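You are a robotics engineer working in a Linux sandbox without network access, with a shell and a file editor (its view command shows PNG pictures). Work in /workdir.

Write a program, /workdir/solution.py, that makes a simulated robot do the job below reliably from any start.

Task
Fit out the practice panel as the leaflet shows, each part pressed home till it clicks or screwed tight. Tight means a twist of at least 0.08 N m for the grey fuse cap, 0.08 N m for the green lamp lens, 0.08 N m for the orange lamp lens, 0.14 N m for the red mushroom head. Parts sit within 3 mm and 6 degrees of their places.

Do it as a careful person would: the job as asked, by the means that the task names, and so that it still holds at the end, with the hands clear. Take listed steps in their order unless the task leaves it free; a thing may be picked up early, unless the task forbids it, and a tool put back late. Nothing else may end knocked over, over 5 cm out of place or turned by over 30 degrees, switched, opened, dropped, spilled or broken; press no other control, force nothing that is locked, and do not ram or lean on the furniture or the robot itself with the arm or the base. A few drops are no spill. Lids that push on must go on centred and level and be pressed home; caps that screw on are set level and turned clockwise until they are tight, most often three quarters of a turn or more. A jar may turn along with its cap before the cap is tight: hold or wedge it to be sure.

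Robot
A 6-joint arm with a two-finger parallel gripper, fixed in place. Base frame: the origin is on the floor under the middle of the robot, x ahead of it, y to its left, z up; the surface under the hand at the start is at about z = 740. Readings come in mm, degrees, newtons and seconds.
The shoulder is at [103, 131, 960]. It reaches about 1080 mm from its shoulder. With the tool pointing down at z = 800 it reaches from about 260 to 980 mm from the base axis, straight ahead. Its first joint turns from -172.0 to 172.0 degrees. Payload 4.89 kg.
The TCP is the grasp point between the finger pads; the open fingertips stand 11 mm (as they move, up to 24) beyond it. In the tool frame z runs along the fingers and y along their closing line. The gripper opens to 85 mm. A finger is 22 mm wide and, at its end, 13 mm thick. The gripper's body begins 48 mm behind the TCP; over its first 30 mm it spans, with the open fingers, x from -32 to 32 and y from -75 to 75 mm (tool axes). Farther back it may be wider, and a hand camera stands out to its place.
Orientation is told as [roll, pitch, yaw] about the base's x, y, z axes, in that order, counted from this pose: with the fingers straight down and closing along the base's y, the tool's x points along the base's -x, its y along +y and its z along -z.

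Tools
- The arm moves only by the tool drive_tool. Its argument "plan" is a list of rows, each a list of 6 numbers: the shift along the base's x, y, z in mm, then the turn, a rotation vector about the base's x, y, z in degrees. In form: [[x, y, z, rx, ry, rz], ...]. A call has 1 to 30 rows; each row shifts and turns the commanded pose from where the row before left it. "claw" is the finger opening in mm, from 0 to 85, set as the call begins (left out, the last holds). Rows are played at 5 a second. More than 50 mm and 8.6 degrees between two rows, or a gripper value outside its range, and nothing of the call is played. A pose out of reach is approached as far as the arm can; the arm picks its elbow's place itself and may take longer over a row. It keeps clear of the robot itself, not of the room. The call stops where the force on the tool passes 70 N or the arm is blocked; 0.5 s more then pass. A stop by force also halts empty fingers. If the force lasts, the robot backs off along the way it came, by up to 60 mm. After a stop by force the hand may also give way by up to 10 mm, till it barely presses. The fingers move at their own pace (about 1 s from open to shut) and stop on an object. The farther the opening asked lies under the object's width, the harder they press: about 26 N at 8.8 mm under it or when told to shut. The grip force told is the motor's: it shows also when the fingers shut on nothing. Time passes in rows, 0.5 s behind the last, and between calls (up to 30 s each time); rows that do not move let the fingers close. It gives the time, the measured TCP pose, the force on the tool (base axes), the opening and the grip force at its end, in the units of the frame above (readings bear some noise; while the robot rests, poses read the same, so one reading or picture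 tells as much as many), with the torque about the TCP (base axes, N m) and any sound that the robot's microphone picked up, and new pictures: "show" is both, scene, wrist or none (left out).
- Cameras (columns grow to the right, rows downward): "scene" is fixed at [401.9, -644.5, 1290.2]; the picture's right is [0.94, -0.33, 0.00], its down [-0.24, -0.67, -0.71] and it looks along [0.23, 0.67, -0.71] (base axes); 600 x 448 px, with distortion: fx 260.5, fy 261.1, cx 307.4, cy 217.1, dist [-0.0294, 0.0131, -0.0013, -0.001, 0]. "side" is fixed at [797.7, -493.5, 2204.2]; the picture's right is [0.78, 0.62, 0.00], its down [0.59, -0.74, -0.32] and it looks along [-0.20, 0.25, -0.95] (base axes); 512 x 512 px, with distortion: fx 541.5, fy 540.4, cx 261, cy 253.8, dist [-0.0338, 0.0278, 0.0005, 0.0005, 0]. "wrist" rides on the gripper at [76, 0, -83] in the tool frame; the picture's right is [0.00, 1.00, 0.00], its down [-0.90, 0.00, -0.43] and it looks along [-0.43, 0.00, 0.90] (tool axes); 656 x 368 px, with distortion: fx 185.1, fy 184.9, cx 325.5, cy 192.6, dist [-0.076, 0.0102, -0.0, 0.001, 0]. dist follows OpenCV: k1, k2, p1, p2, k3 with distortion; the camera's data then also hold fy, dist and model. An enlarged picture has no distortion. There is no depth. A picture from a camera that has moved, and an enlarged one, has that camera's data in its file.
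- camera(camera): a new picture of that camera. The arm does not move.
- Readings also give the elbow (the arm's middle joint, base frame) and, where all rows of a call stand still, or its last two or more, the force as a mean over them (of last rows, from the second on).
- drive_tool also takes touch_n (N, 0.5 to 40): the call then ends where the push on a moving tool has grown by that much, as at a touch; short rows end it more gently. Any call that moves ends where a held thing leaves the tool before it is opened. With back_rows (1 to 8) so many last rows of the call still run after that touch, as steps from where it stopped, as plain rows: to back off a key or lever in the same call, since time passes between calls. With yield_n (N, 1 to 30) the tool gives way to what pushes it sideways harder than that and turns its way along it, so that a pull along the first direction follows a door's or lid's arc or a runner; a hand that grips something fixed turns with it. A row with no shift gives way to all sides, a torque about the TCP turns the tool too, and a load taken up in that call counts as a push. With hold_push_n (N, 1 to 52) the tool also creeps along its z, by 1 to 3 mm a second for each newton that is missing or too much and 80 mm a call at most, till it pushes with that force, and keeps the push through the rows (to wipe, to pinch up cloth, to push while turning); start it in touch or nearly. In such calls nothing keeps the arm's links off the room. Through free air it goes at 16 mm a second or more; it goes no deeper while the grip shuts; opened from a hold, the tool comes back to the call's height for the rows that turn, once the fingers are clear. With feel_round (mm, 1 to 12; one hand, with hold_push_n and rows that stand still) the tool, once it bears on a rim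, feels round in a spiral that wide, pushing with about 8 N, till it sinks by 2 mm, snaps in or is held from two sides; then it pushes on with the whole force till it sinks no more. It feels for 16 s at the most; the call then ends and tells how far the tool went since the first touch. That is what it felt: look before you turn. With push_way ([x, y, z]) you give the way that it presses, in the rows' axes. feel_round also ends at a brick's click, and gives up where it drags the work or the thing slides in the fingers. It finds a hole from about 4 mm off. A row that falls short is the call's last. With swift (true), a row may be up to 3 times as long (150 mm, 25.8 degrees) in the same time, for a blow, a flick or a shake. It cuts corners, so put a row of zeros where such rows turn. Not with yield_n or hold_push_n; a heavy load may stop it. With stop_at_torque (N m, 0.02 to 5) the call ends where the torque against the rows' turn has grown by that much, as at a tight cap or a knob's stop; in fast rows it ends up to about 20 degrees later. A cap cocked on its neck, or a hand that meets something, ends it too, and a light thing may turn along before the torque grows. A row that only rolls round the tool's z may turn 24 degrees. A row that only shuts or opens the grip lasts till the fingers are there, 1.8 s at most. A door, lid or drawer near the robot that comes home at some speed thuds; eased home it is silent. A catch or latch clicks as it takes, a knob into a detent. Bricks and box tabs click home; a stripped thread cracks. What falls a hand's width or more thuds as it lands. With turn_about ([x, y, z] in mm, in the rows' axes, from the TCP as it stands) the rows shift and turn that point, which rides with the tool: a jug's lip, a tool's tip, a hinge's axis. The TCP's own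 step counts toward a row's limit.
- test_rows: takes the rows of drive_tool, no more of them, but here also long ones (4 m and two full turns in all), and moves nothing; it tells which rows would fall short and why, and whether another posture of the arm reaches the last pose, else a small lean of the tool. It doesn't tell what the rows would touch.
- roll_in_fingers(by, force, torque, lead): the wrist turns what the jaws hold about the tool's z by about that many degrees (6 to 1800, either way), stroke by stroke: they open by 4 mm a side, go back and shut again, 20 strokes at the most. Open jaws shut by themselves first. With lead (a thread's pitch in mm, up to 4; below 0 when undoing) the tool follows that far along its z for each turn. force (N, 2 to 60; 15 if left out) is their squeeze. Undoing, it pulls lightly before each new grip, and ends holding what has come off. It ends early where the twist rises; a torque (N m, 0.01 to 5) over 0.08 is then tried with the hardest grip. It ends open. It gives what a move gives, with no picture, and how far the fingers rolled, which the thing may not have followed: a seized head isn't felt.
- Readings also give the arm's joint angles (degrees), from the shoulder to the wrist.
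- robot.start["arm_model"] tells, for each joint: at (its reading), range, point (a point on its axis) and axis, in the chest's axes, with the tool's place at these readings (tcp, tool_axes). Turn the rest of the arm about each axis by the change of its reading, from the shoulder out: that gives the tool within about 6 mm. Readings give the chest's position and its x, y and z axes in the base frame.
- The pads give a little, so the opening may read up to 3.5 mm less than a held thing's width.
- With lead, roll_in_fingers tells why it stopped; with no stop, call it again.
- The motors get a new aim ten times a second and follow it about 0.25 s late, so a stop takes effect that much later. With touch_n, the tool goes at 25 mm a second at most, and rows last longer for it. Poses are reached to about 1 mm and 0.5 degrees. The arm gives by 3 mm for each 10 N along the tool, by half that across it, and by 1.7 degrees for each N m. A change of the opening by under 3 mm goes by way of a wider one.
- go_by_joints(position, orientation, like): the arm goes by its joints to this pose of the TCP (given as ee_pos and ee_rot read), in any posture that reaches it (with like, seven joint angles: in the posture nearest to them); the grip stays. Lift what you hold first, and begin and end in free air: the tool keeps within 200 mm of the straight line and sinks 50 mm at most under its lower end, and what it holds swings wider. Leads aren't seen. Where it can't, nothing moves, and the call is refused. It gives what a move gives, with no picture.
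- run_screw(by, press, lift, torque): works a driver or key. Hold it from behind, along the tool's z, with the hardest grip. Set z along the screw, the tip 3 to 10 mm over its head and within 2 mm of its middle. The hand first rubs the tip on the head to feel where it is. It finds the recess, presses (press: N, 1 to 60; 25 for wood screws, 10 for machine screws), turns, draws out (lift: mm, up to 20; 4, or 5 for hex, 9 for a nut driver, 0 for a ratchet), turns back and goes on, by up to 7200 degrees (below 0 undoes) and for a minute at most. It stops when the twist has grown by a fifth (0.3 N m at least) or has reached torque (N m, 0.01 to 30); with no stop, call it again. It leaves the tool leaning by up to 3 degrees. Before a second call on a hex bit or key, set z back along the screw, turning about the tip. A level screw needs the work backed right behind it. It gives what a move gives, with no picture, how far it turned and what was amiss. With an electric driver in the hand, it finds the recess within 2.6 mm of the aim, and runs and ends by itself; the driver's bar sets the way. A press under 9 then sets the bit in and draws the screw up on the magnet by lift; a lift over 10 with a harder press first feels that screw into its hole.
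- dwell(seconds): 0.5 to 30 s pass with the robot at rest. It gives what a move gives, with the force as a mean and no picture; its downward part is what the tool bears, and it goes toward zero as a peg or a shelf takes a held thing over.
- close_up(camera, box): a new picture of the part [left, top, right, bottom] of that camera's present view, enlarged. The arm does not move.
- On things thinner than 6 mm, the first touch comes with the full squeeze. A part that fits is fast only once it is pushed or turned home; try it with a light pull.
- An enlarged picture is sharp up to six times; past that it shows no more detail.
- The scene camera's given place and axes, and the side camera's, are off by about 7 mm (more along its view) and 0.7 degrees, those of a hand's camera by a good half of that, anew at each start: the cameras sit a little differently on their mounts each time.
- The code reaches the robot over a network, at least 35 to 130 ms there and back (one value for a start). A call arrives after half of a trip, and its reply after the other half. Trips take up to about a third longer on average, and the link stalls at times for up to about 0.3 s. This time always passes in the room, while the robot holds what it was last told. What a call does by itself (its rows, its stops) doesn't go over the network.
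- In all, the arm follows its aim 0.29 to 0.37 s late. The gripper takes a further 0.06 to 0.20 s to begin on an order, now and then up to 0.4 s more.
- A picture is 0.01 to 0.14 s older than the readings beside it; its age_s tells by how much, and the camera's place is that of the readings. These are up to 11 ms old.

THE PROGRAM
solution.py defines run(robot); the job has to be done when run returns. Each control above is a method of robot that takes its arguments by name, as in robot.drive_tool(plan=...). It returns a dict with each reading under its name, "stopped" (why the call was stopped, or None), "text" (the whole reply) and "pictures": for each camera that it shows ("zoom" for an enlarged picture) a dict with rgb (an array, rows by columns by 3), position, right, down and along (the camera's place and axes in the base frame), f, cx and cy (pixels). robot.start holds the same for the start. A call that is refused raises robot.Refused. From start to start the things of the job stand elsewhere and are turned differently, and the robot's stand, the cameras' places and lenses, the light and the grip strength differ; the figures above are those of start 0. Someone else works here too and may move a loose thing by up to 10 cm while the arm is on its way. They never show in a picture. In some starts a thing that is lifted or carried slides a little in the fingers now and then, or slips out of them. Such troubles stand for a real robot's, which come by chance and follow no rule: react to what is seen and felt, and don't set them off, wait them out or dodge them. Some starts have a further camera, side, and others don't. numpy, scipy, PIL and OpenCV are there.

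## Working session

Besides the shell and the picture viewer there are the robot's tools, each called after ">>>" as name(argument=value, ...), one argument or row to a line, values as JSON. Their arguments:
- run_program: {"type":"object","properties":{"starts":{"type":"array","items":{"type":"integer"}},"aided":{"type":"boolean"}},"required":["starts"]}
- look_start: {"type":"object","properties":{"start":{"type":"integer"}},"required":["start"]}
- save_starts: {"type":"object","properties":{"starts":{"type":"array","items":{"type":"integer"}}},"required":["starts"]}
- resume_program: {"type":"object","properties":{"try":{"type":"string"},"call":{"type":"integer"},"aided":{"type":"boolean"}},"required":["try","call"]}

Start 0 reads:
t: 0.0
ee_pos: [560.1, -23.8, 1043.4]
ee_rot: [0.0, 0.0, 0.0]
force: [-0.1, 0.3, 0.2]
ft_torque: [-0.01, 0.02, 0.01]
gripper_width: 85.3
finger_force: 0.1
joint angles: [-18.2, 0.4, 0.0, 104.3, 104.7, 90.0, -18.2]
elbow: [65.2, 4.2, 1384.6]
chest position: [0.0, -0.2, 959.9]
chest axes: [[1.0, 0.0, 0.0], [0.0, 1.0, 0.0], [0.0, 0.0, 1.0]]
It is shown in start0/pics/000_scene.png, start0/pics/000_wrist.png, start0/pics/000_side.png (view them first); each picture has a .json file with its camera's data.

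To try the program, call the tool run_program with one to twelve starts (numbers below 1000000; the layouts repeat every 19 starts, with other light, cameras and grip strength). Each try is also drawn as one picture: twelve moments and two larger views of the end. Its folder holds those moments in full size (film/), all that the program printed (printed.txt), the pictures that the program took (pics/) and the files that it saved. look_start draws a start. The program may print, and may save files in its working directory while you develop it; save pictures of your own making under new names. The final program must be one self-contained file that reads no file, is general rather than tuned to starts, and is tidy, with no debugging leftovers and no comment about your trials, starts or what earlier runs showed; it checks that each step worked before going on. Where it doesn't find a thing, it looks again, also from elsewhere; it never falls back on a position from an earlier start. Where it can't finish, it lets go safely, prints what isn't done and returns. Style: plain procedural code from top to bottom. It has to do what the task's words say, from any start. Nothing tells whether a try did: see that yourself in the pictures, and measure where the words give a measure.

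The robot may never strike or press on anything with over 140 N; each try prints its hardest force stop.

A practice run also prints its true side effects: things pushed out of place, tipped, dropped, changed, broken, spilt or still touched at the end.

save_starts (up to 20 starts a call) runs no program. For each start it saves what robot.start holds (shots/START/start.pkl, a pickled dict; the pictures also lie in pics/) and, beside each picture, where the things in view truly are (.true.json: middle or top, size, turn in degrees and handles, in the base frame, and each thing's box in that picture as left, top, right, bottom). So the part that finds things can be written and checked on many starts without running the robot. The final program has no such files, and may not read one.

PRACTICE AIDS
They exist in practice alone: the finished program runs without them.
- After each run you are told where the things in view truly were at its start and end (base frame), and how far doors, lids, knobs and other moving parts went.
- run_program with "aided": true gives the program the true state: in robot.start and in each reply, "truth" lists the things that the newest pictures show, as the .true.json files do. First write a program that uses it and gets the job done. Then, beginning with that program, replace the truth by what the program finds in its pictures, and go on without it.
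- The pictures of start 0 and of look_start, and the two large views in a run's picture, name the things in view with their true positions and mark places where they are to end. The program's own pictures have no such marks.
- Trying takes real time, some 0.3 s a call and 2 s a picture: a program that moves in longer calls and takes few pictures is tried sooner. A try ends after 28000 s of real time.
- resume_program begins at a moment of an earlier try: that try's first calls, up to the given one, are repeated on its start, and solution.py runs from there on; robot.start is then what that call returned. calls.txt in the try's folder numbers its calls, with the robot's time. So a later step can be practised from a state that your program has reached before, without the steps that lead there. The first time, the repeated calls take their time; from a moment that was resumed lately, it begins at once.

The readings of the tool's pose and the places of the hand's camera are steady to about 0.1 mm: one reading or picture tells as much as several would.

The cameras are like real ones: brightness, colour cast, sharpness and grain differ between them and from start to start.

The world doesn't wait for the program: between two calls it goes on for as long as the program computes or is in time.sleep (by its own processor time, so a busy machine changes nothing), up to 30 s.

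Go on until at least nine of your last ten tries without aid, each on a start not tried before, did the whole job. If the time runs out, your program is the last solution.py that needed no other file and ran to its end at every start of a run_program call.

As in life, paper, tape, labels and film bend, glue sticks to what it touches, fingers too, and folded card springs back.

```bash
cd /workdir; ls -laR . | head -50; cat start0/pics/*.json; nproc; python3 -c "import cv2, numpy, scipy; print(cv2.__version__, numpy.__version__, scipy.__version__)"
```

```text
.:
total 16
drwxr-xr-x  4 agent agent 4096 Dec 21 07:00 .
drwxr-xr-x 22 root  root  4096 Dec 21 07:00 ..
drwxr-xr-x  2 agent agent 4096 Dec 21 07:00 pics
drwxr-xr-x  3 agent agent 4096 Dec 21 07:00 start0

./pics:
total 8
drwxr-xr-x 2 agent agent 4096 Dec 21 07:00 .
drwxr-xr-x 4 agent agent 4096 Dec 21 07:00 ..

./start0:
total 12
drwxr-xr-x 3 agent agent 4096 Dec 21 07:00 .
drwxr-xr-x 4 agent agent 4096 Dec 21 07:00 ..
drwxr-xr-x 2 agent agent 4096 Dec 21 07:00 pics

./start0/pics:
total 1144
drwxr-xr-x 2 agent agent   4096 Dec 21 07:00 .
drwxr-xr-x 3 agent agent   4096 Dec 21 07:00 ..
-rw-r--r-- 1 agent agent    276 Jan  1  1970 000_scene.json
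-rw-r--r-- 1 agent agent 394303 Jan  1  1970 000_scene.png
-rw-r--r-- 1 agent agent    273 Jan  1  1970 000_side.json
-rw-r--r-- 1 agent agent 394481 Jan  1  1970 000_side.png
-rw-r--r-- 1 agent agent    267 Jan  1  1970 000_wrist.json
-rw-r--r-- 1 agent agent 352862 Jan  1  1970 000_wrist.png
{"position": [401.9, -644.5, 1290.2], "right": [0.9431, -0.3326, 0.0], "down": [-0.2356, -0.6682, -0.7057], "along": [0.2347, 0.6655, -0.7085], "f": 260.5, "cx": 307.4, "cy": 217.1, "fy": 261.1, "dist": [-0.0294, 0.0131, -0.0013, -0.001, 0], "model": "radial", "age_s": 0.054}{"position": [797.7, -493.5, 2204.2], "right": [0.7817, 0.6237, 0.0], "down": [0.5902, -0.7398, -0.3231], "along": [-0.2015, 0.2525, -0.9464], "f": 541.5, "cx": 261.0, "cy": 253.8, "fy": 540.4, "dist": [-0.0338, 0.0278, 0.0005, 0.0005, 0], "model": "radial", "age_s": 0.07}{"position": [482.9, -24.0, 1126.2], "right": [0.0005, 1.0, 0.0011], "down": [0.9025, -0.0009, 0.4306], "along": [0.4306, 0.0007, -0.9025], "f": 185.1, "cx": 325.5, "cy": 192.6, "fy": 184.9, "dist": [-0.076, 0.0102, -0.0, 0.001, 0], "model": "radial", "age_s": 0.045}2
4.12.0 2.3.5 1.16.1
```

View /workdir/start0/pics/000_scene.png

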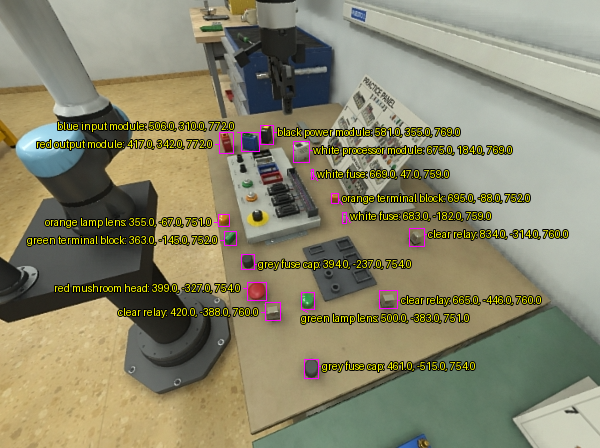

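View /workdir/start0/pics/000_wrist.png

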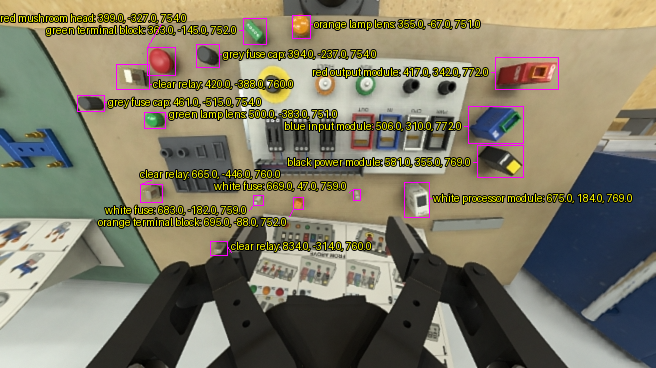

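View /workdir/start0/pics/000_side.png

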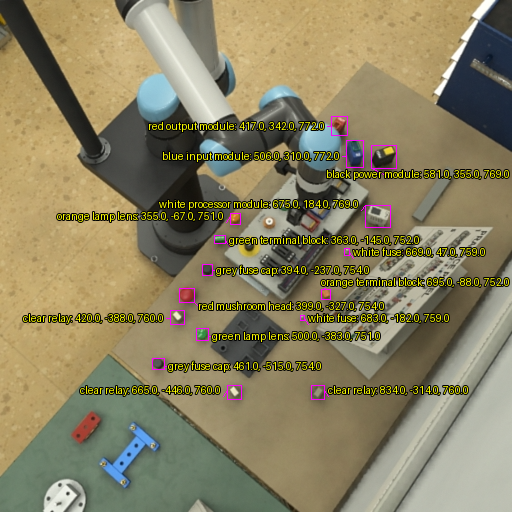

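>>> save_starts(
  starts=[0,1,2,3,4,5,6,7,8,9,10,11,12,13,14,15,16,17,18],
)

```text
shots/0: start.pkl, pics/000_scene.true.json, pics/000_wrist.true.json, pics/000_side.true.json
shots/1: start.pkl, pics/000_scene.true.json, pics/000_wrist.true.json, pics/000_side.true.json
shots/2: start.pkl, pics/000_scene.true.json, pics/000_wrist.true.json, pics/000_side.true.json
shots/3: start.pkl, pics/000_scene.true.json, pics/000_wrist.true.json, pics/000_side.true.json
shots/4: start.pkl, pics/000_scene.true.json, pics/000_wrist.true.json, pics/000_side.true.json
shots/5: start.pkl, pics/000_scene.true.json, pics/000_wrist.true.json, pics/000_side.true.json
shots/6: start.pkl, pics/000_scene.true.json, pics/000_wrist.true.json, pics/000_side.true.json
shots/7: start.pkl, pics/000_scene.true.json, pics/000_wrist.true.json, pics/000_side.true.json
shots/8: start.pkl, pics/000_scene.true.json, pics/000_wrist.true.json, pics/000_side.true.json
shots/9: start.pkl, pics/000_scene.true.json, pics/000_wrist.true.json, pics/000_side.true.json
shots/10: start.pkl, pics/000_scene.true.json, pics/000_wrist.true.json, pics/000_side.true.json
shots/11: start.pkl, pics/000_scene.true.json, pics/000_wrist.true.json, pics/000_side.true.json
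shots/12: start.pkl, pics/000_scene.true.json, pics/000_wrist.true.json, pics/000_side.true.json
shots/13: start.pkl, pics/000_scene.true.json, pics/000_wrist.true.json, pics/000_side.true.json
shots/14: start.pkl, pics/000_scene.true.json, pics/000_wrist.true.json, pics/000_side.true.json
shots/15: start.pkl, pics/000_scene.true.json, pics/000_wrist.true.json, pics/000_side.true.json
shots/16: start.pkl, pics/000_scene.true.json, pics/000_wrist.true.json, pics/000_side.true.json
shots/17: start.pkl, pics/000_scene.true.json, pics/000_wrist.true.json, pics/000_side.true.json
shots/18: start.pkl, pics/000_scene.true.json, pics/000_wrist.true.json, pics/000_side.true.json
```

```bash
cd /workdir; ls -R shots | head -40; cat shots/0/pics/*scene.true.json
```

```text
shots:
0
1
10
11
12
13
14
15
16
17
18
2
3
4
5
6
7
8
9

shots/0:
pics
start.pkl

shots/0/pics:
000_scene.json
000_scene.png
000_scene.true.json
000_side.json
000_side.png
000_side.true.json
000_wrist.json
000_wrist.png
000_wrist.true.json

shots/1:
pics
start.pkl

{"time_s": 0.0, "things": [{"name": "white fuse", "centre": [669.0, 47.0, 759.0], "size": [10.0, 10.0, 38.0], "yaw": 164.0, "tilt": 0, "foot_top_z": [740.0, 778.0], "box": [311, 169, 313, 179]}, {"name": "white fuse", "centre": [683.0, -182.0, 759.0], "size": [10.0, 10.0, 38.0], "yaw": 109.0, "tilt": 0, "foot_top_z": [740.0, 778.0], "box": [342, 212, 346, 223]}, {"name": "black power module", "centre": [581.0, 355.0, 769.0], "size": [30.0, 56.0, 58.0], "yaw": 150.0, "tilt": 0, "foot_top_z": [740.0, 798.0], "box": [260, 125, 273, 144]}, {"name": "white processor module", "centre": [675.0, 184.0, 769.0], "size": [30.0, 56.0, 58.0], "yaw": -73.0, "tilt": 0, "foot_top_z": [740.0, 798.0], "box": [293, 141, 309, 162]}, {"name": "blue input module", "centre":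 [506.0, 310.0, 772.0], "size": [30.0, 56.0, 64.0], "yaw": -128.0, "tilt": 0, "foot_top_z": [740.0, 804.0], "box": [241, 132, 259, 151]}, {"name": "red output module", "centre": [417.0, 342.0, 772.0], "size": [30.0, 56.0, 64.0], "yaw": 3.0, "tilt": 0, "foot_top_z": [740.0, 804.0], "box": [219, 132, 233, 153]}, {"name": "green terminal block", "centre": [363.0, -145.0, 752.0], "size": [17.0, 30.0, 24.0], "yaw": -46.0, "tilt": 0, "foot_top_z": [740.0, 764.0], "box": [224, 231, 236, 245]}, {"name": "orange terminal block", "centre": [695.0, -88.0, 752.0], "size": [17.0, 20.0, 24.0], "yaw": -116.0, "tilt": 0, "foot_top_z": [740.0, 764.0], "box": [331, 193, 338, 203]}, {"name": "clear relay", "centre": [834.0, -314.0, 760.0], "size": [21.0, 28.0, 41.0], "yaw": 1.0, "tilt": 0, "foot_top_z": [740.0, 781.0], "box": [409, 228, 424, 246]}, {"name": "clear relay", "centre": [665.0, -446.0, 760.0], "size": [21.0, 28.0, 41.0], "yaw": 77.0, "tilt": 0, "foot_top_z": [740.0, 781.0], "box": [379, 290, 397, 308]}, {"name": "clear relay", "centre": [420.0, -388.0, 760.0], "size": [21.0, 28.0, 41.0], "yaw": 81.0, "tilt": 0, "foot_top_z": [740.0, 781.0], "box": [265, 302, 280, 320]}, {"name": "grey fuse cap", "centre": [394.0, -237.0, 754.0], "size": [26.0, 26.0, 28.0], "yaw": -31.0, "tilt": 0, "foot_top_z": [740.0, 768.0], "box": [241, 254, 254, 269]}, {"name": "grey fuse cap", "centre": [461.0, -515.0, 754.0], "size": [26.0, 26.0, 28.0], "yaw": -72.0, "tilt": 0, "foot_top_z": [740.0, 768.0], "box": [304, 359, 318, 378]}, {"name": "green lamp lens", "centre": [500.0, -383.0, 751.0], "size": [30.0, 30.0, 23.0], "yaw": -98.0, "tilt": 0, "foot_top_z": [740.0, 763.0], "box": [301, 292, 314, 309]}, {"name": "orange lamp lens", "centre": [355.0, -67.0, 751.0], "size": [30.0, 30.0, 23.0], "yaw": -99.0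, "tilt": 0, "foot_top_z": [740.0, 763.0], "box": [218, 214, 229, 226]}, {"name": "red mushroom head", "centre": [399.0, -327.0, 754.0], "size": [40.0, 40.0, 28.0], "yaw": -75.0, "tilt": 0, "foot_top_z": [740.0, 768.0], "box": [247, 282, 266, 300]}]}
```

```bash
cd /workdir; python3 -c "
import pickle,json,glob
s=pickle.load(open('shots/0/start.pkl','rb'))
for k,v in s.items():
    if k=='pictures':
        for c,p in v.items(): print(c,{a:(b if a!='rgb' else b.shape) for a,b in p.items()})
    else: print(k,v)
for i in range(19):
    s=pickle.load(open(f'shots/{i}/start.pkl','rb'))
    print('==',i,s['ee_pos'],s['ee_rot'],s['chest position'] if 'chest position' in s else '', {c:(p['rgb'].shape,p['f']) for c,p in s['pictures'].items()})
    seen={}
    for f in glob.glob(f'shots/{i}/pics/*.true.json'):
        for t in json.load(open(f))['things']:
            seen[(t['name'],tuple(t['centre']))]=t
    for k,t in sorted(seen.items()): print('   ',t['name'],t['centre'],t['size'],t['yaw'],t['tilt'],t['foot_top_z'], {a:b for a,b in t.items() if a not in ('name','centre','size','yaw','tilt','foot_top_z','box')})
" > /tmp/o.txt; head -c 16000 /tmp/o.txt
```

```text
stopped None
text t: 0.0
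ee_pos: [560.1, -23.8, 1043.4]
ee_rot: [0.0, 0.0, 0.0]
force: [-0.1, 0.3, 0.2]
ft_torque: [-0.01, 0.02, 0.01]
gripper_width: 85.3
finger_force: 0.1
joint angles: [-18.2, 0.4, 0.0, 104.3, 104.7, 90.0, -18.2]
elbow: [65.2, 4.2, 1384.6]
chest position: [0.0, -0.2, 959.9]
chest axes: [[1.0, 0.0, 0.0], [0.0, 1.0, 0.0], [0.0, 0.0, 1.0]]
t 0.0
ee_pos [560.1, -23.8, 1043.4]
ee_rot [0.0, 0.0, 0.0]
force [-0.1, 0.3, 0.2]
ft_torque [-0.01, 0.02, 0.01]
gripper_width 85.3
finger_force 0.1
joint angles [-18.2, 0.4, 0.0, 104.3, 104.7, 90.0, -18.2]
elbow [65.2, 4.2, 1384.6]
chest position [0.0, -0.2, 959.9]
chest axes [[1.0, 0.0, 0.0], [0.0, 1.0, 0.0], [0.0, 0.0, 1.0]]
scene {'position': array([ 401.9, -644.5, 1290.2]), 'right': array([ 0.9431, -0.3326,  0.    ]), 'down': array([-0.2356, -0.6682, -0.7057]), 'along': array([ 0.2347,  0.6655, -0.7085]), 'f': 260.5, 'cx': 307.4, 'cy': 217.1, 'fy': 261.1, 'dist': array([-0.0294,  0.0131, -0.0013, -0.001 ,  0.    ]), 'model': 'radial', 'age_s': 0.054, 'rgb': (448, 600, 3)}
wrist {'position': array([ 482.9,  -24. , 1126.2]), 'right': array([5.0e-04, 1.0e+00, 1.1e-03]), 'down': array([ 9.025e-01, -9.000e-04,  4.306e-01]), 'along': array([ 4.306e-01,  7.000e-04, -9.025e-01]), 'f': 185.1, 'cx': 325.5, 'cy': 192.6, 'fy': 184.9, 'dist': array([-0.076 ,  0.0102, -0.    ,  0.001 ,  0.    ]), 'model': 'radial', 'age_s': 0.045, 'rgb': (368, 656, 3)}
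side {'position': array([ 797.7, -493.5, 2204.2]), 'right': array([0.7817, 0.6237, 0.    ]), 'down': array([ 0.5902, -0.7398, -0.3231]), 'along': array([-0.2015,  0.2525, -0.9464]), 'f': 541.5, 'cx': 261.0, 'cy': 253.8, 'fy': 540.4, 'dist': array([-0.0338,  0.0278,  0.0005,  0.0005,  0.    ]), 'model': 'radial', 'age_s': 0.07, 'rgb': (512, 512, 3)}
arm_model {'at': [-18.24, 0.43, 0.0, 104.3, 104.72, 90.0, -18.23], 'range': [[-170.0, 170.0], [-95.0, 112.0], [0.0, 0.0], [2.0, 164.0], [-66.0, 273.0], [-170.0, 170.0], [-175.0, 175.0]], 'point': [[60.0, 0.0, 0.0], [103.2, 131.1, 0.0], [103.2, 131.1, 0.0], [65.2, 5.6, 425.0], [425.3, -113.0, 325.3], [465.1, 7.6, 325.3], [560.0, -23.7, 225.3]], 'axis': [[0.0, 0.0, 1.0], [0.313, 0.9498, 0.0], [0.0, 0.0, 0.0], [0.313, 0.9498, 0.0], [-0.313, -0.9498, 0.0], [-0.9498, 0.313, 0.0001], [-0.0001, 0.0, -1.0]], 'slides': [False, False, False, False, False, False, False], 'tcp': [560.0, -23.7, 83.3], 'tool_axes': [[-1.0, 0.0002, 0.0001], [0.0002, 1.0, 0.0], [-0.0001, 0.0, -1.0]]}
== 0 [560.1, -23.8, 1043.4] [0.0, 0.0, 0.0] [0.0, -0.2, 959.9] {'scene': ((448, 600, 3), 260.5), 'wrist': ((368, 656, 3), 185.1), 'side': ((512, 512, 3), 541.5)}
    black power module [581.0, 355.0, 769.0] [30.0, 56.0, 58.0] 150.0 0 [740.0, 798.0] {}
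    blue input module [506.0, 310.0, 772.0] [30.0, 56.0, 64.0] -128.0 0 [740.0, 804.0] {}
    clear relay [420.0, -388.0, 760.0] [21.0, 28.0, 41.0] 81.0 0 [740.0, 781.0] {}
    clear relay [665.0, -446.0, 760.0] [21.0, 28.0, 41.0] 77.0 0 [740.0, 781.0] {}
    clear relay [834.0, -314.0, 760.0] [21.0, 28.0, 41.0] 1.0 0 [740.0, 781.0] {}
    green lamp lens [500.0, -383.0, 751.0] [30.0, 30.0, 23.0] -98.0 0 [740.0, 763.0] {}
    green terminal block [363.0, -145.0, 752.0] [17.0, 30.0, 24.0] -46.0 0 [740.0, 764.0] {}
    grey fuse cap [394.0, -237.0, 754.0] [26.0, 26.0, 28.0] -31.0 0 [740.0, 768.0] {}
    grey fuse cap [461.0, -515.0, 754.0] [26.0, 26.0, 28.0] -72.0 0 [740.0, 768.0] {}
    orange lamp lens [355.0, -67.0, 751.0] [30.0, 30.0, 23.0] -99.0 0 [740.0, 763.0] {}
    orange terminal block [695.0, -88.0, 752.0] [17.0, 20.0, 24.0] -116.0 0 [740.0, 764.0] {}
    red mushroom head [399.0, -327.0, 754.0] [40.0, 40.0, 28.0] -75.0 0 [740.0, 768.0] {}
    red output module [417.0, 342.0, 772.0] [30.0, 56.0, 64.0] 3.0 0 [740.0, 804.0] {}
    white fuse [669.0, 47.0, 759.0] [10.0, 10.0, 38.0] 164.0 0 [740.0, 778.0] {}
    white fuse [683.0, -182.0, 759.0] [10.0, 10.0, 38.0] 109.0 0 [740.0, 778.0] {}
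    white processor module [675.0, 184.0, 769.0] [30.0, 56.0, 58.0] -73.0 0 [740.0, 798.0] {}
== 1 [601.9, -72.0, 1025.2] [0.0, 0.0, 0.0] [0.1, -0.1, 960.0] {'scene': ((448, 600, 3), 325.8), 'wrist': ((368, 656, 3), 185.1), 'side': ((512, 512, 3), 460.0)}
    black power module [573.0, 282.0, 769.0] [30.0, 56.0, 58.0] 149.0 0 [740.0, 798.0] {}
    blue input module [461.0, 236.0, 772.0] [30.0, 56.0, 64.0] 77.0 0 [740.0, 804.0] {}
    clear relay [633.0, -258.0, 760.0] [21.0, 28.0, 41.0] 95.0 0 [740.0, 781.0] {}
    clear relay [810.0, -225.0, 760.0] [21.0, 28.0, 41.0] 106.0 0 [740.0, 781.0] {}
    clear relay [908.0, -363.0, 760.0] [21.0, 28.0, 41.0] 19.0 0 [740.0, 781.0] {}
    green lamp lens [421.0, -290.0, 751.0] [30.0, 30.0, 23.0] 5.0 0 [740.0, 763.0] {}
    green terminal block [709.0, -230.0, 752.0] [17.0, 30.0, 24.0] -66.0 0 [740.0, 764.0] {}
    grey fuse cap [550.0, -306.0, 754.0] [26.0, 26.0, 28.0] 139.0 0 [740.0, 768.0] {}
    grey fuse cap [773.0, -89.0, 754.0] [26.0, 26.0, 28.0] 115.0 0 [740.0, 768.0] {}
    orange lamp lens [481.0, -286.0, 751.0] [30.0, 30.0, 23.0] -39.0 0 [740.0, 763.0] {}
    orange terminal block [476.0, -497.0, 752.0] [17.0, 20.0, 24.0] -148.0 0 [740.0, 764.0] {}
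    red mushroom head [500.0, -417.0, 754.0] [40.0, 40.0, 28.0] -134.0 0 [740.0, 768.0] {}
    red output module [704.0, 330.0, 772.0] [30.0, 56.0, 64.0] 14.0 0 [740.0, 804.0] {}
    white fuse [422.0, -155.0, 759.0] [10.0, 10.0, 38.0] -21.0 0 [740.0, 778.0] {}
    white fuse [706.0, -119.0, 759.0] [10.0, 10.0, 38.0] 96.0 0 [740.0, 778.0] {}
    white processor module [747.0, 3.0, 769.0] [30.0, 56.0, 58.0] 124.0 0 [740.0, 798.0] {}
== 2 [556.4, 68.4, 1023.2] [0.0, 0.0, 0.0] [0.1, -0.1, 959.8] {'scene': ((448, 600, 3), 318.5), 'wrist': ((368, 656, 3), 185.1), 'side': ((512, 512, 3), 507.6)}
    black power module [564.0, 431.0, 769.0] [30.0, 56.0, 58.0] -68.0 0 [740.0, 798.0] {}
    blue input module [546.0, 539.0, 772.0] [30.0, 56.0, 64.0] -68.0 0 [740.0, 804.0] {}
    clear relay [489.0, -365.0, 760.0] [21.0, 28.0, 41.0] -140.0 0 [740.0, 781.0] {}
    clear relay [607.0, -183.0, 750.0] [21.0, 28.0, 41.0] 68.0 90 [740.0, 761.0] {}
    clear relay [611.0, -424.0, 760.0] [21.0, 28.0, 41.0] -13.0 0 [740.0, 781.0] {}
    green lamp lens [488.0, -159.0, 751.0] [30.0, 30.0, 23.0] 72.0 0 [740.0, 763.0] {}
    green terminal block [814.0, -387.0, 752.0] [17.0, 30.0, 24.0] 62.0 0 [740.0, 764.0] {}
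    grey fuse cap [548.0, -154.0, 754.0] [26.0, 26.0, 28.0] -19.0 0 [740.0, 768.0] {}
    grey fuse cap [714.0, -360.0, 754.0] [26.0, 26.0, 28.0] 30.0 0 [740.0, 768.0] {}
    orange lamp lens [484.0, 11.0, 751.0] [30.0, 30.0, 23.0] -88.0 0 [740.0, 763.0] {}
    orange terminal block [479.0, -96.0, 752.0] [17.0, 20.0, 24.0] 160.0 0 [740.0, 764.0] {}
    red mushroom head [494.0, -236.0, 754.0] [40.0, 40.0, 28.0] 122.0 0 [740.0, 768.0] {}
    red output module [643.0, 421.0, 772.0] [30.0, 56.0, 64.0] 155.0 0 [740.0, 804.0] {}
    white fuse [778.0, -5.0, 759.0] [10.0, 10.0, 38.0] 16.0 0 [740.0, 778.0] {}
    white fuse [806.0, -339.0, 759.0] [10.0, 10.0, 38.0] 123.0 0 [740.0, 778.0] {}
    white processor module [910.0, 408.0, 769.0] [30.0, 56.0, 58.0] 166.0 0 [740.0, 798.0] {}
== 3 [248.2, 376.3, 1069.3] [0.0, 0.0, 0.0] [0.1, 0.1, 960.1] {'scene': ((448, 600, 3), 261.8), 'wrist': ((368, 656, 3), 185.1), 'side': ((512, 512, 3), 404.0)}
    black power module [79.0, 718.0, 769.0] [30.0, 56.0, 58.0] 164.0 0 [740.0, 798.0] {}
    blue input module [291.0, 702.0, 772.0] [30.0, 56.0, 64.0] -114.0 0 [740.0, 804.0] {}
    clear relay [655.0, 263.0, 760.0] [21.0, 28.0, 41.0] -122.0 0 [740.0, 781.0] {}
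    clear relay [708.0, 230.0, 760.0] [21.0, 28.0, 41.0] -61.0 0 [740.0, 781.0] {}
    clear relay [799.0, 91.0, 760.0] [21.0, 28.0, 41.0] 72.0 0 [740.0, 781.0] {}
    green lamp lens [713.0, 480.0, 751.0] [30.0, 30.0, 23.0] 20.0 0 [740.0, 763.0] {}
    green terminal block [612.0, 208.0, 752.0] [17.0, 30.0, 24.0] -169.0 0 [740.0, 764.0] {}
    grey fuse cap [769.0, 167.0, 754.0] [26.0, 26.0, 28.0] 96.0 0 [740.0, 768.0] {}
    grey fuse cap [936.0, 303.0, 754.0] [26.0, 26.0, 28.0] 70.0 0 [740.0, 768.0] {}
    orange lamp lens [630.0, 129.0, 751.0] [30.0, 30.0, 23.0] 120.0 0 [740.0, 763.0] {}
    orange terminal block [837.0, 393.0, 748.0] [17.0, 20.0, 24.0] -120.0 90 [740.0, 757.0] {}
    red mushroom head [517.0, 240.0, 754.0] [40.0, 40.0, 28.0] 66.0 0 [740.0, 768.0] {}
    red output module [190.0, 761.0, 772.0] [30.0, 56.0, 64.0] 151.0 0 [740.0, 804.0] {}
    white fuse [758.0, 349.0, 765.0] [10.0, 10.0, 38.0] -6.0 0 [746.0, 784.0] {}
    white fuse [898.0, 251.0, 759.0] [10.0, 10.0, 38.0] -172.0 0 [740.0, 778.0] {}
    white processor module [551.0, 654.0, 769.0] [30.0, 56.0, 58.0] 6.0 0 [740.0, 798.0] {}
== 4 [540.7, 80.4, 1066.3] [0.0, 0.0, -0.1] [0.1, 0.1, 960.1] {'scene': ((448, 600, 3), 264.7), 'wrist': ((368, 656, 3), 185.1), 'side': ((512, 512, 3), 626.6)}
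    black power module [701.0, 257.0, 769.0] [30.0, 56.0, 58.0] -163.0 0 [740.0, 798.0] {}
    blue input module [718.0, 150.0, 772.0] [30.0, 56.0, 64.0] -113.0 0 [740.0, 804.0] {}
    clear relay [401.0, -213.0, 760.0] [21.0, 28.0, 41.0] -137.0 0 [740.0, 781.0] {}
    clear relay [690.0, -436.0, 754.0] [21.0, 28.0, 41.0] 20.0 90 [740.0, 768.0] {}
    clear relay [700.0, 46.0, 760.0] [21.0, 28.0, 41.0] 175.0 0 [740.0, 781.0] {}
    green lamp lens [376.0, -55.0, 751.0] [30.0, 30.0, 23.0] -150.0 0 [740.0, 763.0] {}
    green terminal block [714.0, -79.0, 752.0] [17.0, 30.0, 24.0] -164.0 0 [740.0, 764.0] {}
    grey fuse cap [441.0, -340.0, 754.0] [26.0, 26.0, 28.0] -20.0 0 [740.0, 768.0] {}
    grey fuse cap [699.0, -160.0, 754.0] [26.0, 26.0, 28.0] 2.0 0 [740.0, 768.0] {}
    orange lamp lens [388.0, -417.0, 751.0] [30.0, 30.0, 23.0] -88.0 0 [740.0, 763.0] {}
    orange terminal block [750.0, -353.0, 752.0] [17.0, 20.0, 24.0] 179.0 0 [740.0, 764.0] {}
    red mushroom head [792.0, -258.0, 754.0] [40.0, 40.0, 28.0] 156.0 0 [740.0, 768.0] {}
    red output module [618.0, 328.0, 772.0] [30.0, 56.0, 64.0] -31.0 0 [740.0, 804.0] {}
    white fuse [476.0, -258.0, 759.0] [10.0, 10.0, 38.0] -82.0 0 [740.0, 778.0] {}
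    white fuse [539.0, -435.0, 759.0] [10.0, 10.0, 38.0] -140.0 0 [740.0, 778.0] {}
    white processor module [644.0, 55.0, 769.0] [30.0, 56.0, 58.0] -92.0 0 [740.0, 798.0] {}
== 5 [374.9, -492.1, 1022.3] [0.0, 0.0, 0.0] [0.0, 0.2, 959.9] {'scene': ((448, 600, 3), 223.0), 'wrist': ((368, 656, 3), 185.1), 'side': ((512, 512, 3), 502.1)}
    black power module [756.0, 478.0, 769.0] [30.0, 56.0, 58.0] -141.0 0 [740.0, 798.0] {}
    blue input module [908.0, 428.0, 772.0] [30.0, 56.0, 64.0] -111.0 0 [740.0, 804.0] {}
    clear relay [520.0, -268.0, 760.0] [21.0, 28.0, 41.0] 13.0 0 [740.0, 781.0] {}
    clear relay [583.0, -174.0, 760.0] [21.0, 28.0, 41.0] -35.0 0 [740.0, 781.0] {}
    clear relay [807.0, -239.0, 760.0] [21.0, 28.0, 41.0] 175.0 0 [740.0, 781.0] {}
    green lamp lens [505.0, -217.0, 751.0] [30.0, 30.0, 23.0] 16.0 0 [740.0, 763.0] {}
    green terminal block [889.0, -330.0, 752.0] [17.0, 30.0, 24.0] 140.0 0 [740.0, 764.0] {}
    grey fuse cap [474.0, -62.0, 754.0] [26.0, 26.0, 28.0] -91.0 0 [740.0, 768.0] {}
    grey fuse cap [791.0, 20.0, 754.0] [26.0, 26.0, 28.0] 166.0 0 [740.0, 768.0] {}
    orange lamp lens [817.0, -365.0, 751.0] [30.0, 30.0, 23.0] 155.0 0 [740.0, 763.0] {}
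    orange terminal block [728.0, 8.0, 752.0] [17.0, 20.0, 24.0] 97.0 0 [740.0, 764.0] {}
    red mushroom head [584.0, -285.0, 754.0] [40.0, 40.0, 28.0] 82.0 0 [740.0, 768.0] {}
    red output module [570.0, 409.0, 772.0] [30.0, 56.0, 64.0] 119.0 0 [740.0, 804.0] {}
    white fuse [516.0, -173.0, 759.0] [10.0, 10.0, 38.0] -95.0 0 [740.0, 778.0] {}
    white fuse [810.0, -94.0, 759.0] [10.0, 10.0, 38.0] 146.0 0 [740.0, 778.0] {}
    white processor module [749.0, 304.0, 769.0] [30.0, 56.0, 58.0] -115.0 0 [740.0, 798.0] {}
== 6 [587.6, -208.0, 1001.5] [0.0, 0.0, 0.0] [0.1, -0.1, 960.0] {'scene': ((448, 600, 3), 282.3), 'wrist': ((368, 656, 3), 185.1), 'side': ((512, 512, 3), 421.3)}
    black power module [371.0, 237.0, 769.0] [30.0, 56.0, 58.0] 36.0 0 [740.0, 798.0] {}
    blue input module [627.0, 404.0, 772.0] [30.0, 56.0, 64.0] 83.0 0 [740.0, 804.0] {}
    clear relay [666.0, 32.0, 760.0] [21.0, 28.0, 41.0] 36.0 0 [740.0, 781.0] {}
    clear relay [667.0, -30.0, 760.0] [21.0, 28.0, 41.0] 76.0 0 [740.0, 781.0] {}
    clear relay [717.0, 59.0, 760.0] [21.0, 28.0, 41.0] 64.0 0 [740.0, 781.0] {}
    green lamp lens [460.0, -200.0, 751.0] [30.0, 30.0, 23.0] 4.0 0 [740.0, 763.0] {}
    green terminal block [760.0, -114.0, 752.0] [17.0, 30.0, 24.0] -133.0 0 [740.0, 764.0] {}
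    grey fuse cap [424.0, -407.0, 754.0] [26.0, 26.0, 28.0] -66.0 0 [740.0, 768.0] {}
    grey fuse cap [602.0, -404.0, 754.0] [26.0, 26.0, 28.0] 31.0 0 [740.0, 768.0] {}
    orange lamp lens [383.0, -242.0, 751.0] [30.0, 30.0, 23.0] -60.0 0 [740.0, 763.0] {}
    orange terminal block [496.0, -336.0, 752.0] [17.0, 20.0, 24.0] -151.0 0 [740.0, 764.0] {}
    red mushroom head [741.0, -330.0, 754.0] [40.0, 40.0, 28.0] 20.0 0 [740.0, 768.0] {}
    red output module [441.0, 527.0, 772.0] [30.0, 56.0, 64.0] 51.0 0 [740.0, 804.0] {}
    white fuse [415.0, -137.0, 759.0] [10.0, 10.0, 38.0] 165.0 0 [740.0, 778.0] {}
    white fuse [585.0, -194.0, 765.0] [10.0, 10.0, 38.0] -69.0 0 [746.0, 784.0] {}
    white processor module [481.0, 638.0, 769.0] [30.0, 56.0, 58.0] -143.0 0 [740.0, 798.0] {}
== 7 [554.2, 138.3, 1022.6] [0.0, 0.0, -0.1] [0.0, 0.1, 960.0] {'scene': ((448, 600, 3), 315.7), 'wrist': ((368, 656, 3), 185.1), 'side': ((512, 512, 3), 585.5)}
    black power module [586.0, 545.0, 769.0] [30.0, 56.0, 58.0] 38.0 0 [740.0, 798.0] {}
    blue input module [939.0, 333.0, 772.0] [30.0, 56.0, 64.0] 23.0 0 [740.0, 804.0] {}
    clear relay [693.0, -455.0, 760.0] [21.0, 28.0, 41.0] 178.0 0 [740.0, 781.0] {}
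    clear relay [798.0, 50.0, 760.0] [21.0, 28.0, 41.0] 100.0 0 [740.0, 781.0] {}
    clear relay [840.0, -143.0, 760.0] [21.0, 28.0, 41.0] -50.0 0 [740.0, 781.0] {}
    green lamp lens [844.0, -24.0, 751.0] [30.0, 30.0, 23.0] 12.0 0 [740.0, 763.0] {}
    green terminal block [523.0, 11.0, 752.0] [17.0, 30.0, 24.0] 136.0 0 [740.0, 764.0] {}
    grey fuse cap [521.0, 88.0, 754.0] [26.0, 26.0, 28.0] 178.0 0 [740.0, 768.0] {}
    grey fuse cap [620.0, -177.0, 754.0] [26.0, 26.0, 28.0] -89.0 0 [740.0, 768.0] {}
    orange lamp lens [872.0, -242.0, 751.0] [30.0, 30.0, 23.0] 178.0 0 [740.0, 763.0] {}
    orange terminal block [595.0, -442.0, 752.0] [17.0, 20.0, 24.0] -21.0 0 [740.0, 764.0] {}
    red mushroom head [560.0, -294.0, 754.0] [40.0, 40.0, 28.0] -100.0 0 [740.0, 768.0] {}
    red output module [706.0, 505.0, 772.0] [30.0, 56.0, 64.0] -7.0 0 [740.0, 804.0] {}
    white fuse [776.0, -154.0, 759.0] [10.0, 10.0, 38.0] 95.0 0 [740.0, 778.0] {}
    white fuse [800.0, 10.0, 759.0] [10.0, 10.0, 38.0] 26.0 0 [740.0, 778.0] {}
    white processor module [840.0, 129.0, 769.0] [30.0, 56.0, 58.0] -157.0 0 [740.0, 798.0] {}
== 8 [516.5, -128.8, 1021.2] [0.0, 0.0, 0.0] [-0.1, -0.0, 960.0] {'scene': ((448, 600, 3), 287.6), 'wrist': ((368, 656, 3), 185.1), 'side': ((512, 512, 3), 597.1)}
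    black power module [716.0, 426.0, 769.0] [30.0, 56.0, 58.0] -168.0 0 [740.0, 798.0] {}
    blue input module [789.0, 163.0, 772.0] [30.0, 56.0, 64.0] 30.0 0 [740.0, 804.0] {}
    clear relay [709.0, -322.0, 766.0] [21.0, 28.0, 41.0] 146.0 0 [746.0, 787.0] {}
    clear relay [814.0, -163.0, 760.0] [21.0, 28.0, 41.0] 30.0 0 [740.0, 781.0] {}
    clear relay [870.0, -294.0, 760.0] [21.0, 28.0, 41.0] 147.0 0 [740.0, 781.0] {}
    green lamp lens [550.0, -476.0, 751.0] [30.0, 30.0, 23.0] 26.0 0 [740.0, 763.0] {}
    green terminal block [519.0, -353.0, 752.0] [17.0, 30.0, 24.0] 41.0 0 [740.0, 764.0] {}
    grey fuse cap [582.0, -394.0, 754.0] [26.0, 26.0, 28.0] -38.0 0 [740.0, 768.0] {}
    grey fuse cap [809.0, -212.0, 754.0] [26.0, 26.0, 28.0] 177.0 0 [740.0, 768.0] {}
    orange lamp lens [546.0, -286.0, 751.0] [30.0, 30.0, 23.0] 38.0 0 [740.0, 763.0] {}
    orange terminal block [594.0, -340.0, 752.0] [17.0
```

```bash
cd /workdir; python3 -c "
import pickle,json,glob
for i in range(19):
    s=pickle.load(open(f'shots/{i}/start.pkl','rb'))
    print('==',i,s['ee_pos'],s['ee_rot'],[round(a) for a in s['joint angles']], {c:(p['rgb'].shape[:2],p['f'],list(map(int,p['position']))) for c,p in s['pictures'].items()})
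    seen={}
    for f in glob.glob(f'shots/{i}/pics/*.true.json'):
        for t in json.load(open(f))['things']:
            seen[(t['name'],tuple(t['centre']))]=t
    print('   n',len(seen),'odd:',[(t['name'],t['centre'],t['tilt'],t['foot_top_z']) for t in seen.values() if t['tilt'] or t['foot_top_z'][0]!=740])
    import math
    r=[math.hypot(*t['centre'][:2]) for t in seen.values()]
    print('   r',round(min(r)),round(max(r)), set(t['name'] for t in seen.values()) if i==0 else len(set(t['name'] for t in seen.values())))
"
python3 -c "
import cv2,numpy as np
for c in ['scene','side','wrist']:
    ims=[cv2.imread(f'/workdir/shots/{i}/pics/000_{c}.png') for i in range(19)]
    h=max(i.shape[0] for i in ims if i is not None); w=max(i.shape[1] for i in ims if i is not None)
    for k in range(0,19,9):
        o=np.zeros((3*h,3*w,3),np.uint8)
        for j,im in enumerate(ims[k:k+9]):
            if im is None: continue
            o[j//3*h:j//3*h+im.shape[0],j%3*w:j%3*w+im.shape[1]]=im
        cv2.imwrite(f'/workdir/pics/m_{c}_{k}.png',o)
"
```

```text
== 0 [560.1, -23.8, 1043.4] [0.0, 0.0, 0.0] [-18, 0, 0, 104, 105, 90, -18] {'scene': ((448, 600), 260.5, [401, -644, 1290]), 'wrist': ((368, 656), 185.1, [482, -24, 1126]), 'side': ((512, 512), 541.5, [797, -493, 2204])}
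   n 16 odd: []
   r 361 891 {'red output module', 'white processor module', 'white fuse', 'green terminal block', 'black power module', 'blue input module', 'clear relay', 'red mushroom head', 'orange terminal block', 'orange lamp lens', 'green lamp lens', 'grey fuse cap'}
== 1 [601.9, -72.0, 1025.2] [0.0, 0.0, 0.0] [-22, 7, 0, 100, 107, 90, -22] {'scene': ((448, 600), 325.8, [222, -645, 1449]), 'wrist': ((368, 656), 185.1, [526, -72, 1109]), 'side': ((512, 512), 460.0, [701, -101, 1849])}
   n 16 odd: []
   r 450 978 12
== 2 [556.4, 68.4, 1023.2] [0.0, 0.0, 0.0] [-8, 1, 0, 106, 108, 90, -8] {'scene': ((448, 600), 318.5, [404, -645, 1291]), 'wrist': ((368, 656), 185.1, [478, 68, 1107]), 'side': ((512, 512), 507.6, [620, -42, 2285])}
   n 16 odd: [('clear relay', [607.0, -183.0, 750.0], 90, [740.0, 761.0])]
   r 484 997 12
== 3 [248.2, 376.3, 1069.3] [0.0, 0.0, 0.0] [45, -12, 0, 111, 100, 90, 45] {'scene': ((448, 600), 261.8, [53, 650, 1448]), 'wrist': ((368, 656), 185.1, [171, 376, 1153]), 'side': ((512, 512), 404.0, [399, 139, 1890])}
   n 16 odd: [('white fuse', [758.0, 349.0, 765.0], 0, [746.0, 784.0]), ('orange terminal block', [837.0, 393.0, 748.0], 90, [740.0, 757.0])]
   r 570 984 12
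== 4 [540.7, 80.4, 1066.3] [0.0, 0.0, -0.1] [-6, -2, 0, 103, 101, 90, -6] {'scene': ((448, 600), 264.7, [401, 644, 1290]), 'wrist': ((368, 656), 185.1, [464, 79, 1150]), 'side': ((512, 512), 626.6, [567, -176, 2252])}
   n 16 odd: [('clear relay', [690.0, -436.0, 754.0], 90, [740.0, 768.0])]
   r 380 833 12
== 5 [374.9, -492.1, 1022.3] [0.0, 0.0, 0.0] [-71, 13, 0, 94, 106, 90, -71] {'scene': ((448, 600), 223.0, [401, 495, 1449]), 'wrist': ((368, 656), 185.1, [298, -491, 1106]), 'side': ((512, 512), 502.1, [227, 13, 1879])}
   n 16 odd: []
   r 478 1004 12
== 6 [587.6, -208.0, 1001.5] [0.0, 0.0, 0.0] [-35, 11, 0, 99, 110, 90, -35] {'scene': ((448, 600), 282.3, [403, 498, 1448]), 'wrist': ((368, 656), 185.1, [510, -208, 1085]), 'side': ((512, 512), 421.3, [252, 336, 1897])}
   n 16 odd: [('white fuse', [585.0, -194.0, 765.0], 0, [746.0, 784.0])]
   r 437 811 12
== 7 [554.2, 138.3, 1022.6] [0.0, 0.0, -0.1] [0, 3, 0, 105, 108, 90, 1] {'scene': ((448, 600), 315.7, [404, 497, 1289]), 'wrist': ((368, 656), 185.1, [476, 137, 1107]), 'side': ((512, 512), 585.5, [286, -244, 2221])}
   n 16 odd: []
   r 523 996 12
== 8 [516.5, -128.8, 1021.2] [0.0, 0.0, 0.0] [-32, -2, 0, 110, 108, 90, -32] {'scene': ((448, 600), 287.6, [404, 496, 1290]), 'wrist': ((368, 656), 185.1, [439, -129, 1105]), 'side': ((512, 512), 597.1, [739, -20, 2292])}
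   n 16 odd: [('clear relay', [709.0, -322.0, 766.0], 0, [746.0, 787.0])]
   r 496 918 12
== 9 [490.1, -327.1, 1015.4] [0.0, 0.0, 0.0] [-52, 7, 0, 102, 108, 90, -52] {'scene': ((448, 600), 262.9, [56, 496, 1452]), 'wrist': ((368, 656), 185.1, [412, -326, 1100]), 'side': ((512, 512), 467.2, [542, 156, 1857])}
   n 16 odd: []
   r 559 1125 12
== 10 [474.8, -216.9, 1099.1] [-0.1, 0.0, 0.0] [-44, -6, 0, 102, 96, 90, -44] {'scene': ((448, 600), 213.8, [403, 497, 1289]), 'wrist': ((368, 656), 185.1, [398, -216, 1183]), 'side': ((512, 512), 423.5, [374, 202, 1890])}
   n 16 odd: []
   r 453 923 12
== 11 [532.5, -357.7, 1101.5] [0.0, 0.0, 0.0] [-50, 12, 0, 83, 95, 90, -50] {'scene': ((448, 600), 285.9, [223, 495, 1450]), 'wrist': ((368, 656), 185.1, [455, -356, 1185]), 'side': ((512, 512), 407.4, [703, -50, 1939])}
   n 16 odd: [('orange terminal block', [897.0, -343.0, 748.0], 90, [740.0, 757.0]), ('clear relay', [741.0, -327.0, 766.0], 0, [746.0, 787.0])]
   r 599 1055 12
== 12 [310.0, 357.6, 1026.2] [0.0, 0.0, 0.0] [37, -8, 0, 115, 107, 90, 37] {'scene': ((448, 600), 288.4, [400, 646, 1448]), 'wrist': ((368, 656), 185.1, [232, 356, 1110]), 'side': ((512, 512), 412.8, [330, -211, 1866])}
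   n 16 odd: []
   r 366 794 12
== 13 [513.8, -311.0, 1096.7] [0.0, 0.0, 0.0] [-48, 6, 0, 90, 96, 90, -48] {'scene': ((448, 600), 269.2, [408, 493, 1446]), 'wrist': ((368, 656), 185.1, [437, -310, 1181]), 'side': ((512, 512), 474.7, [682, -16, 1911])}
   n 16 odd: [('clear relay', [701.0, -530.0, 766.0], 0, [746.0, 787.0])]
   r 589 930 12
== 14 [525.9, -319.4, 1009.9] [0.0, 0.0, 0.0] [-48, 10, 0, 98, 109, 90, -48] {'scene': ((448, 600), 262.5, [222, 644, 1290]), 'wrist': ((368, 656), 185.1, [448, -320, 1094]), 'side': ((512, 512), 600.9, [139, 369, 2210])}
   n 16 odd: []
   r 478 928 12
== 15 [480.3, -212.6, 1095.2] [-0.1, 0.0, 0.0] [-43, -5, 0, 102, 97, 90, -43] {'scene': ((448, 600), 262.1, [402, 495, 1449]), 'wrist': ((368, 656), 185.1, [404, -212, 1179]), 'side': ((512, 512), 468.6, [460, 242, 1777])}
   n 16 odd: [('white fuse', [706.0, -222.0, 765.0], 0, [746.0, 784.0]), ('green terminal block', [697.0, -334.0, 758.0], 0, [746.0, 770.0])]
   r 468 883 12
== 16 [508.0, -44.7, 1038.4] [0.0, 0.0, 0.0] [-23, -7, 0, 112, 105, 90, -23] {'scene': ((448, 600), 271.4, [403, 496, 1289]), 'wrist': ((368, 656), 185.1, [431, -45, 1122]), 'side': ((512, 512), 401.9, [457, 381, 1862])}
   n 16 odd: []
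   r 532 978 12
== 17 [530.8, 179.3, 1036.6] [0.0, 0.0, 0.0] [6, 1, 0, 105, 106, 90, 6] {'scene': ((448, 600), 321.3, [403, -645, 1450]), 'wrist': ((368, 656), 185.1, [452, 180, 1121]), 'side': ((512, 512), 411.5, [351, 219, 1964])}
   n 16 odd: []
   r 531 913 12
== 18 [550.0, -107.7, 1088.4] [0.0, 0.0, 0.0] [-28, -1, 0, 99, 98, 90, -28] {'scene': ((448, 600), 294.2, [403, 495, 1449]), 'wrist': ((368, 656), 185.1, [472, -106, 1173]), 'side': ((512, 512), 485.6, [121, 377, 2170])}
   n 16 odd: []
   r 462 945 12
```

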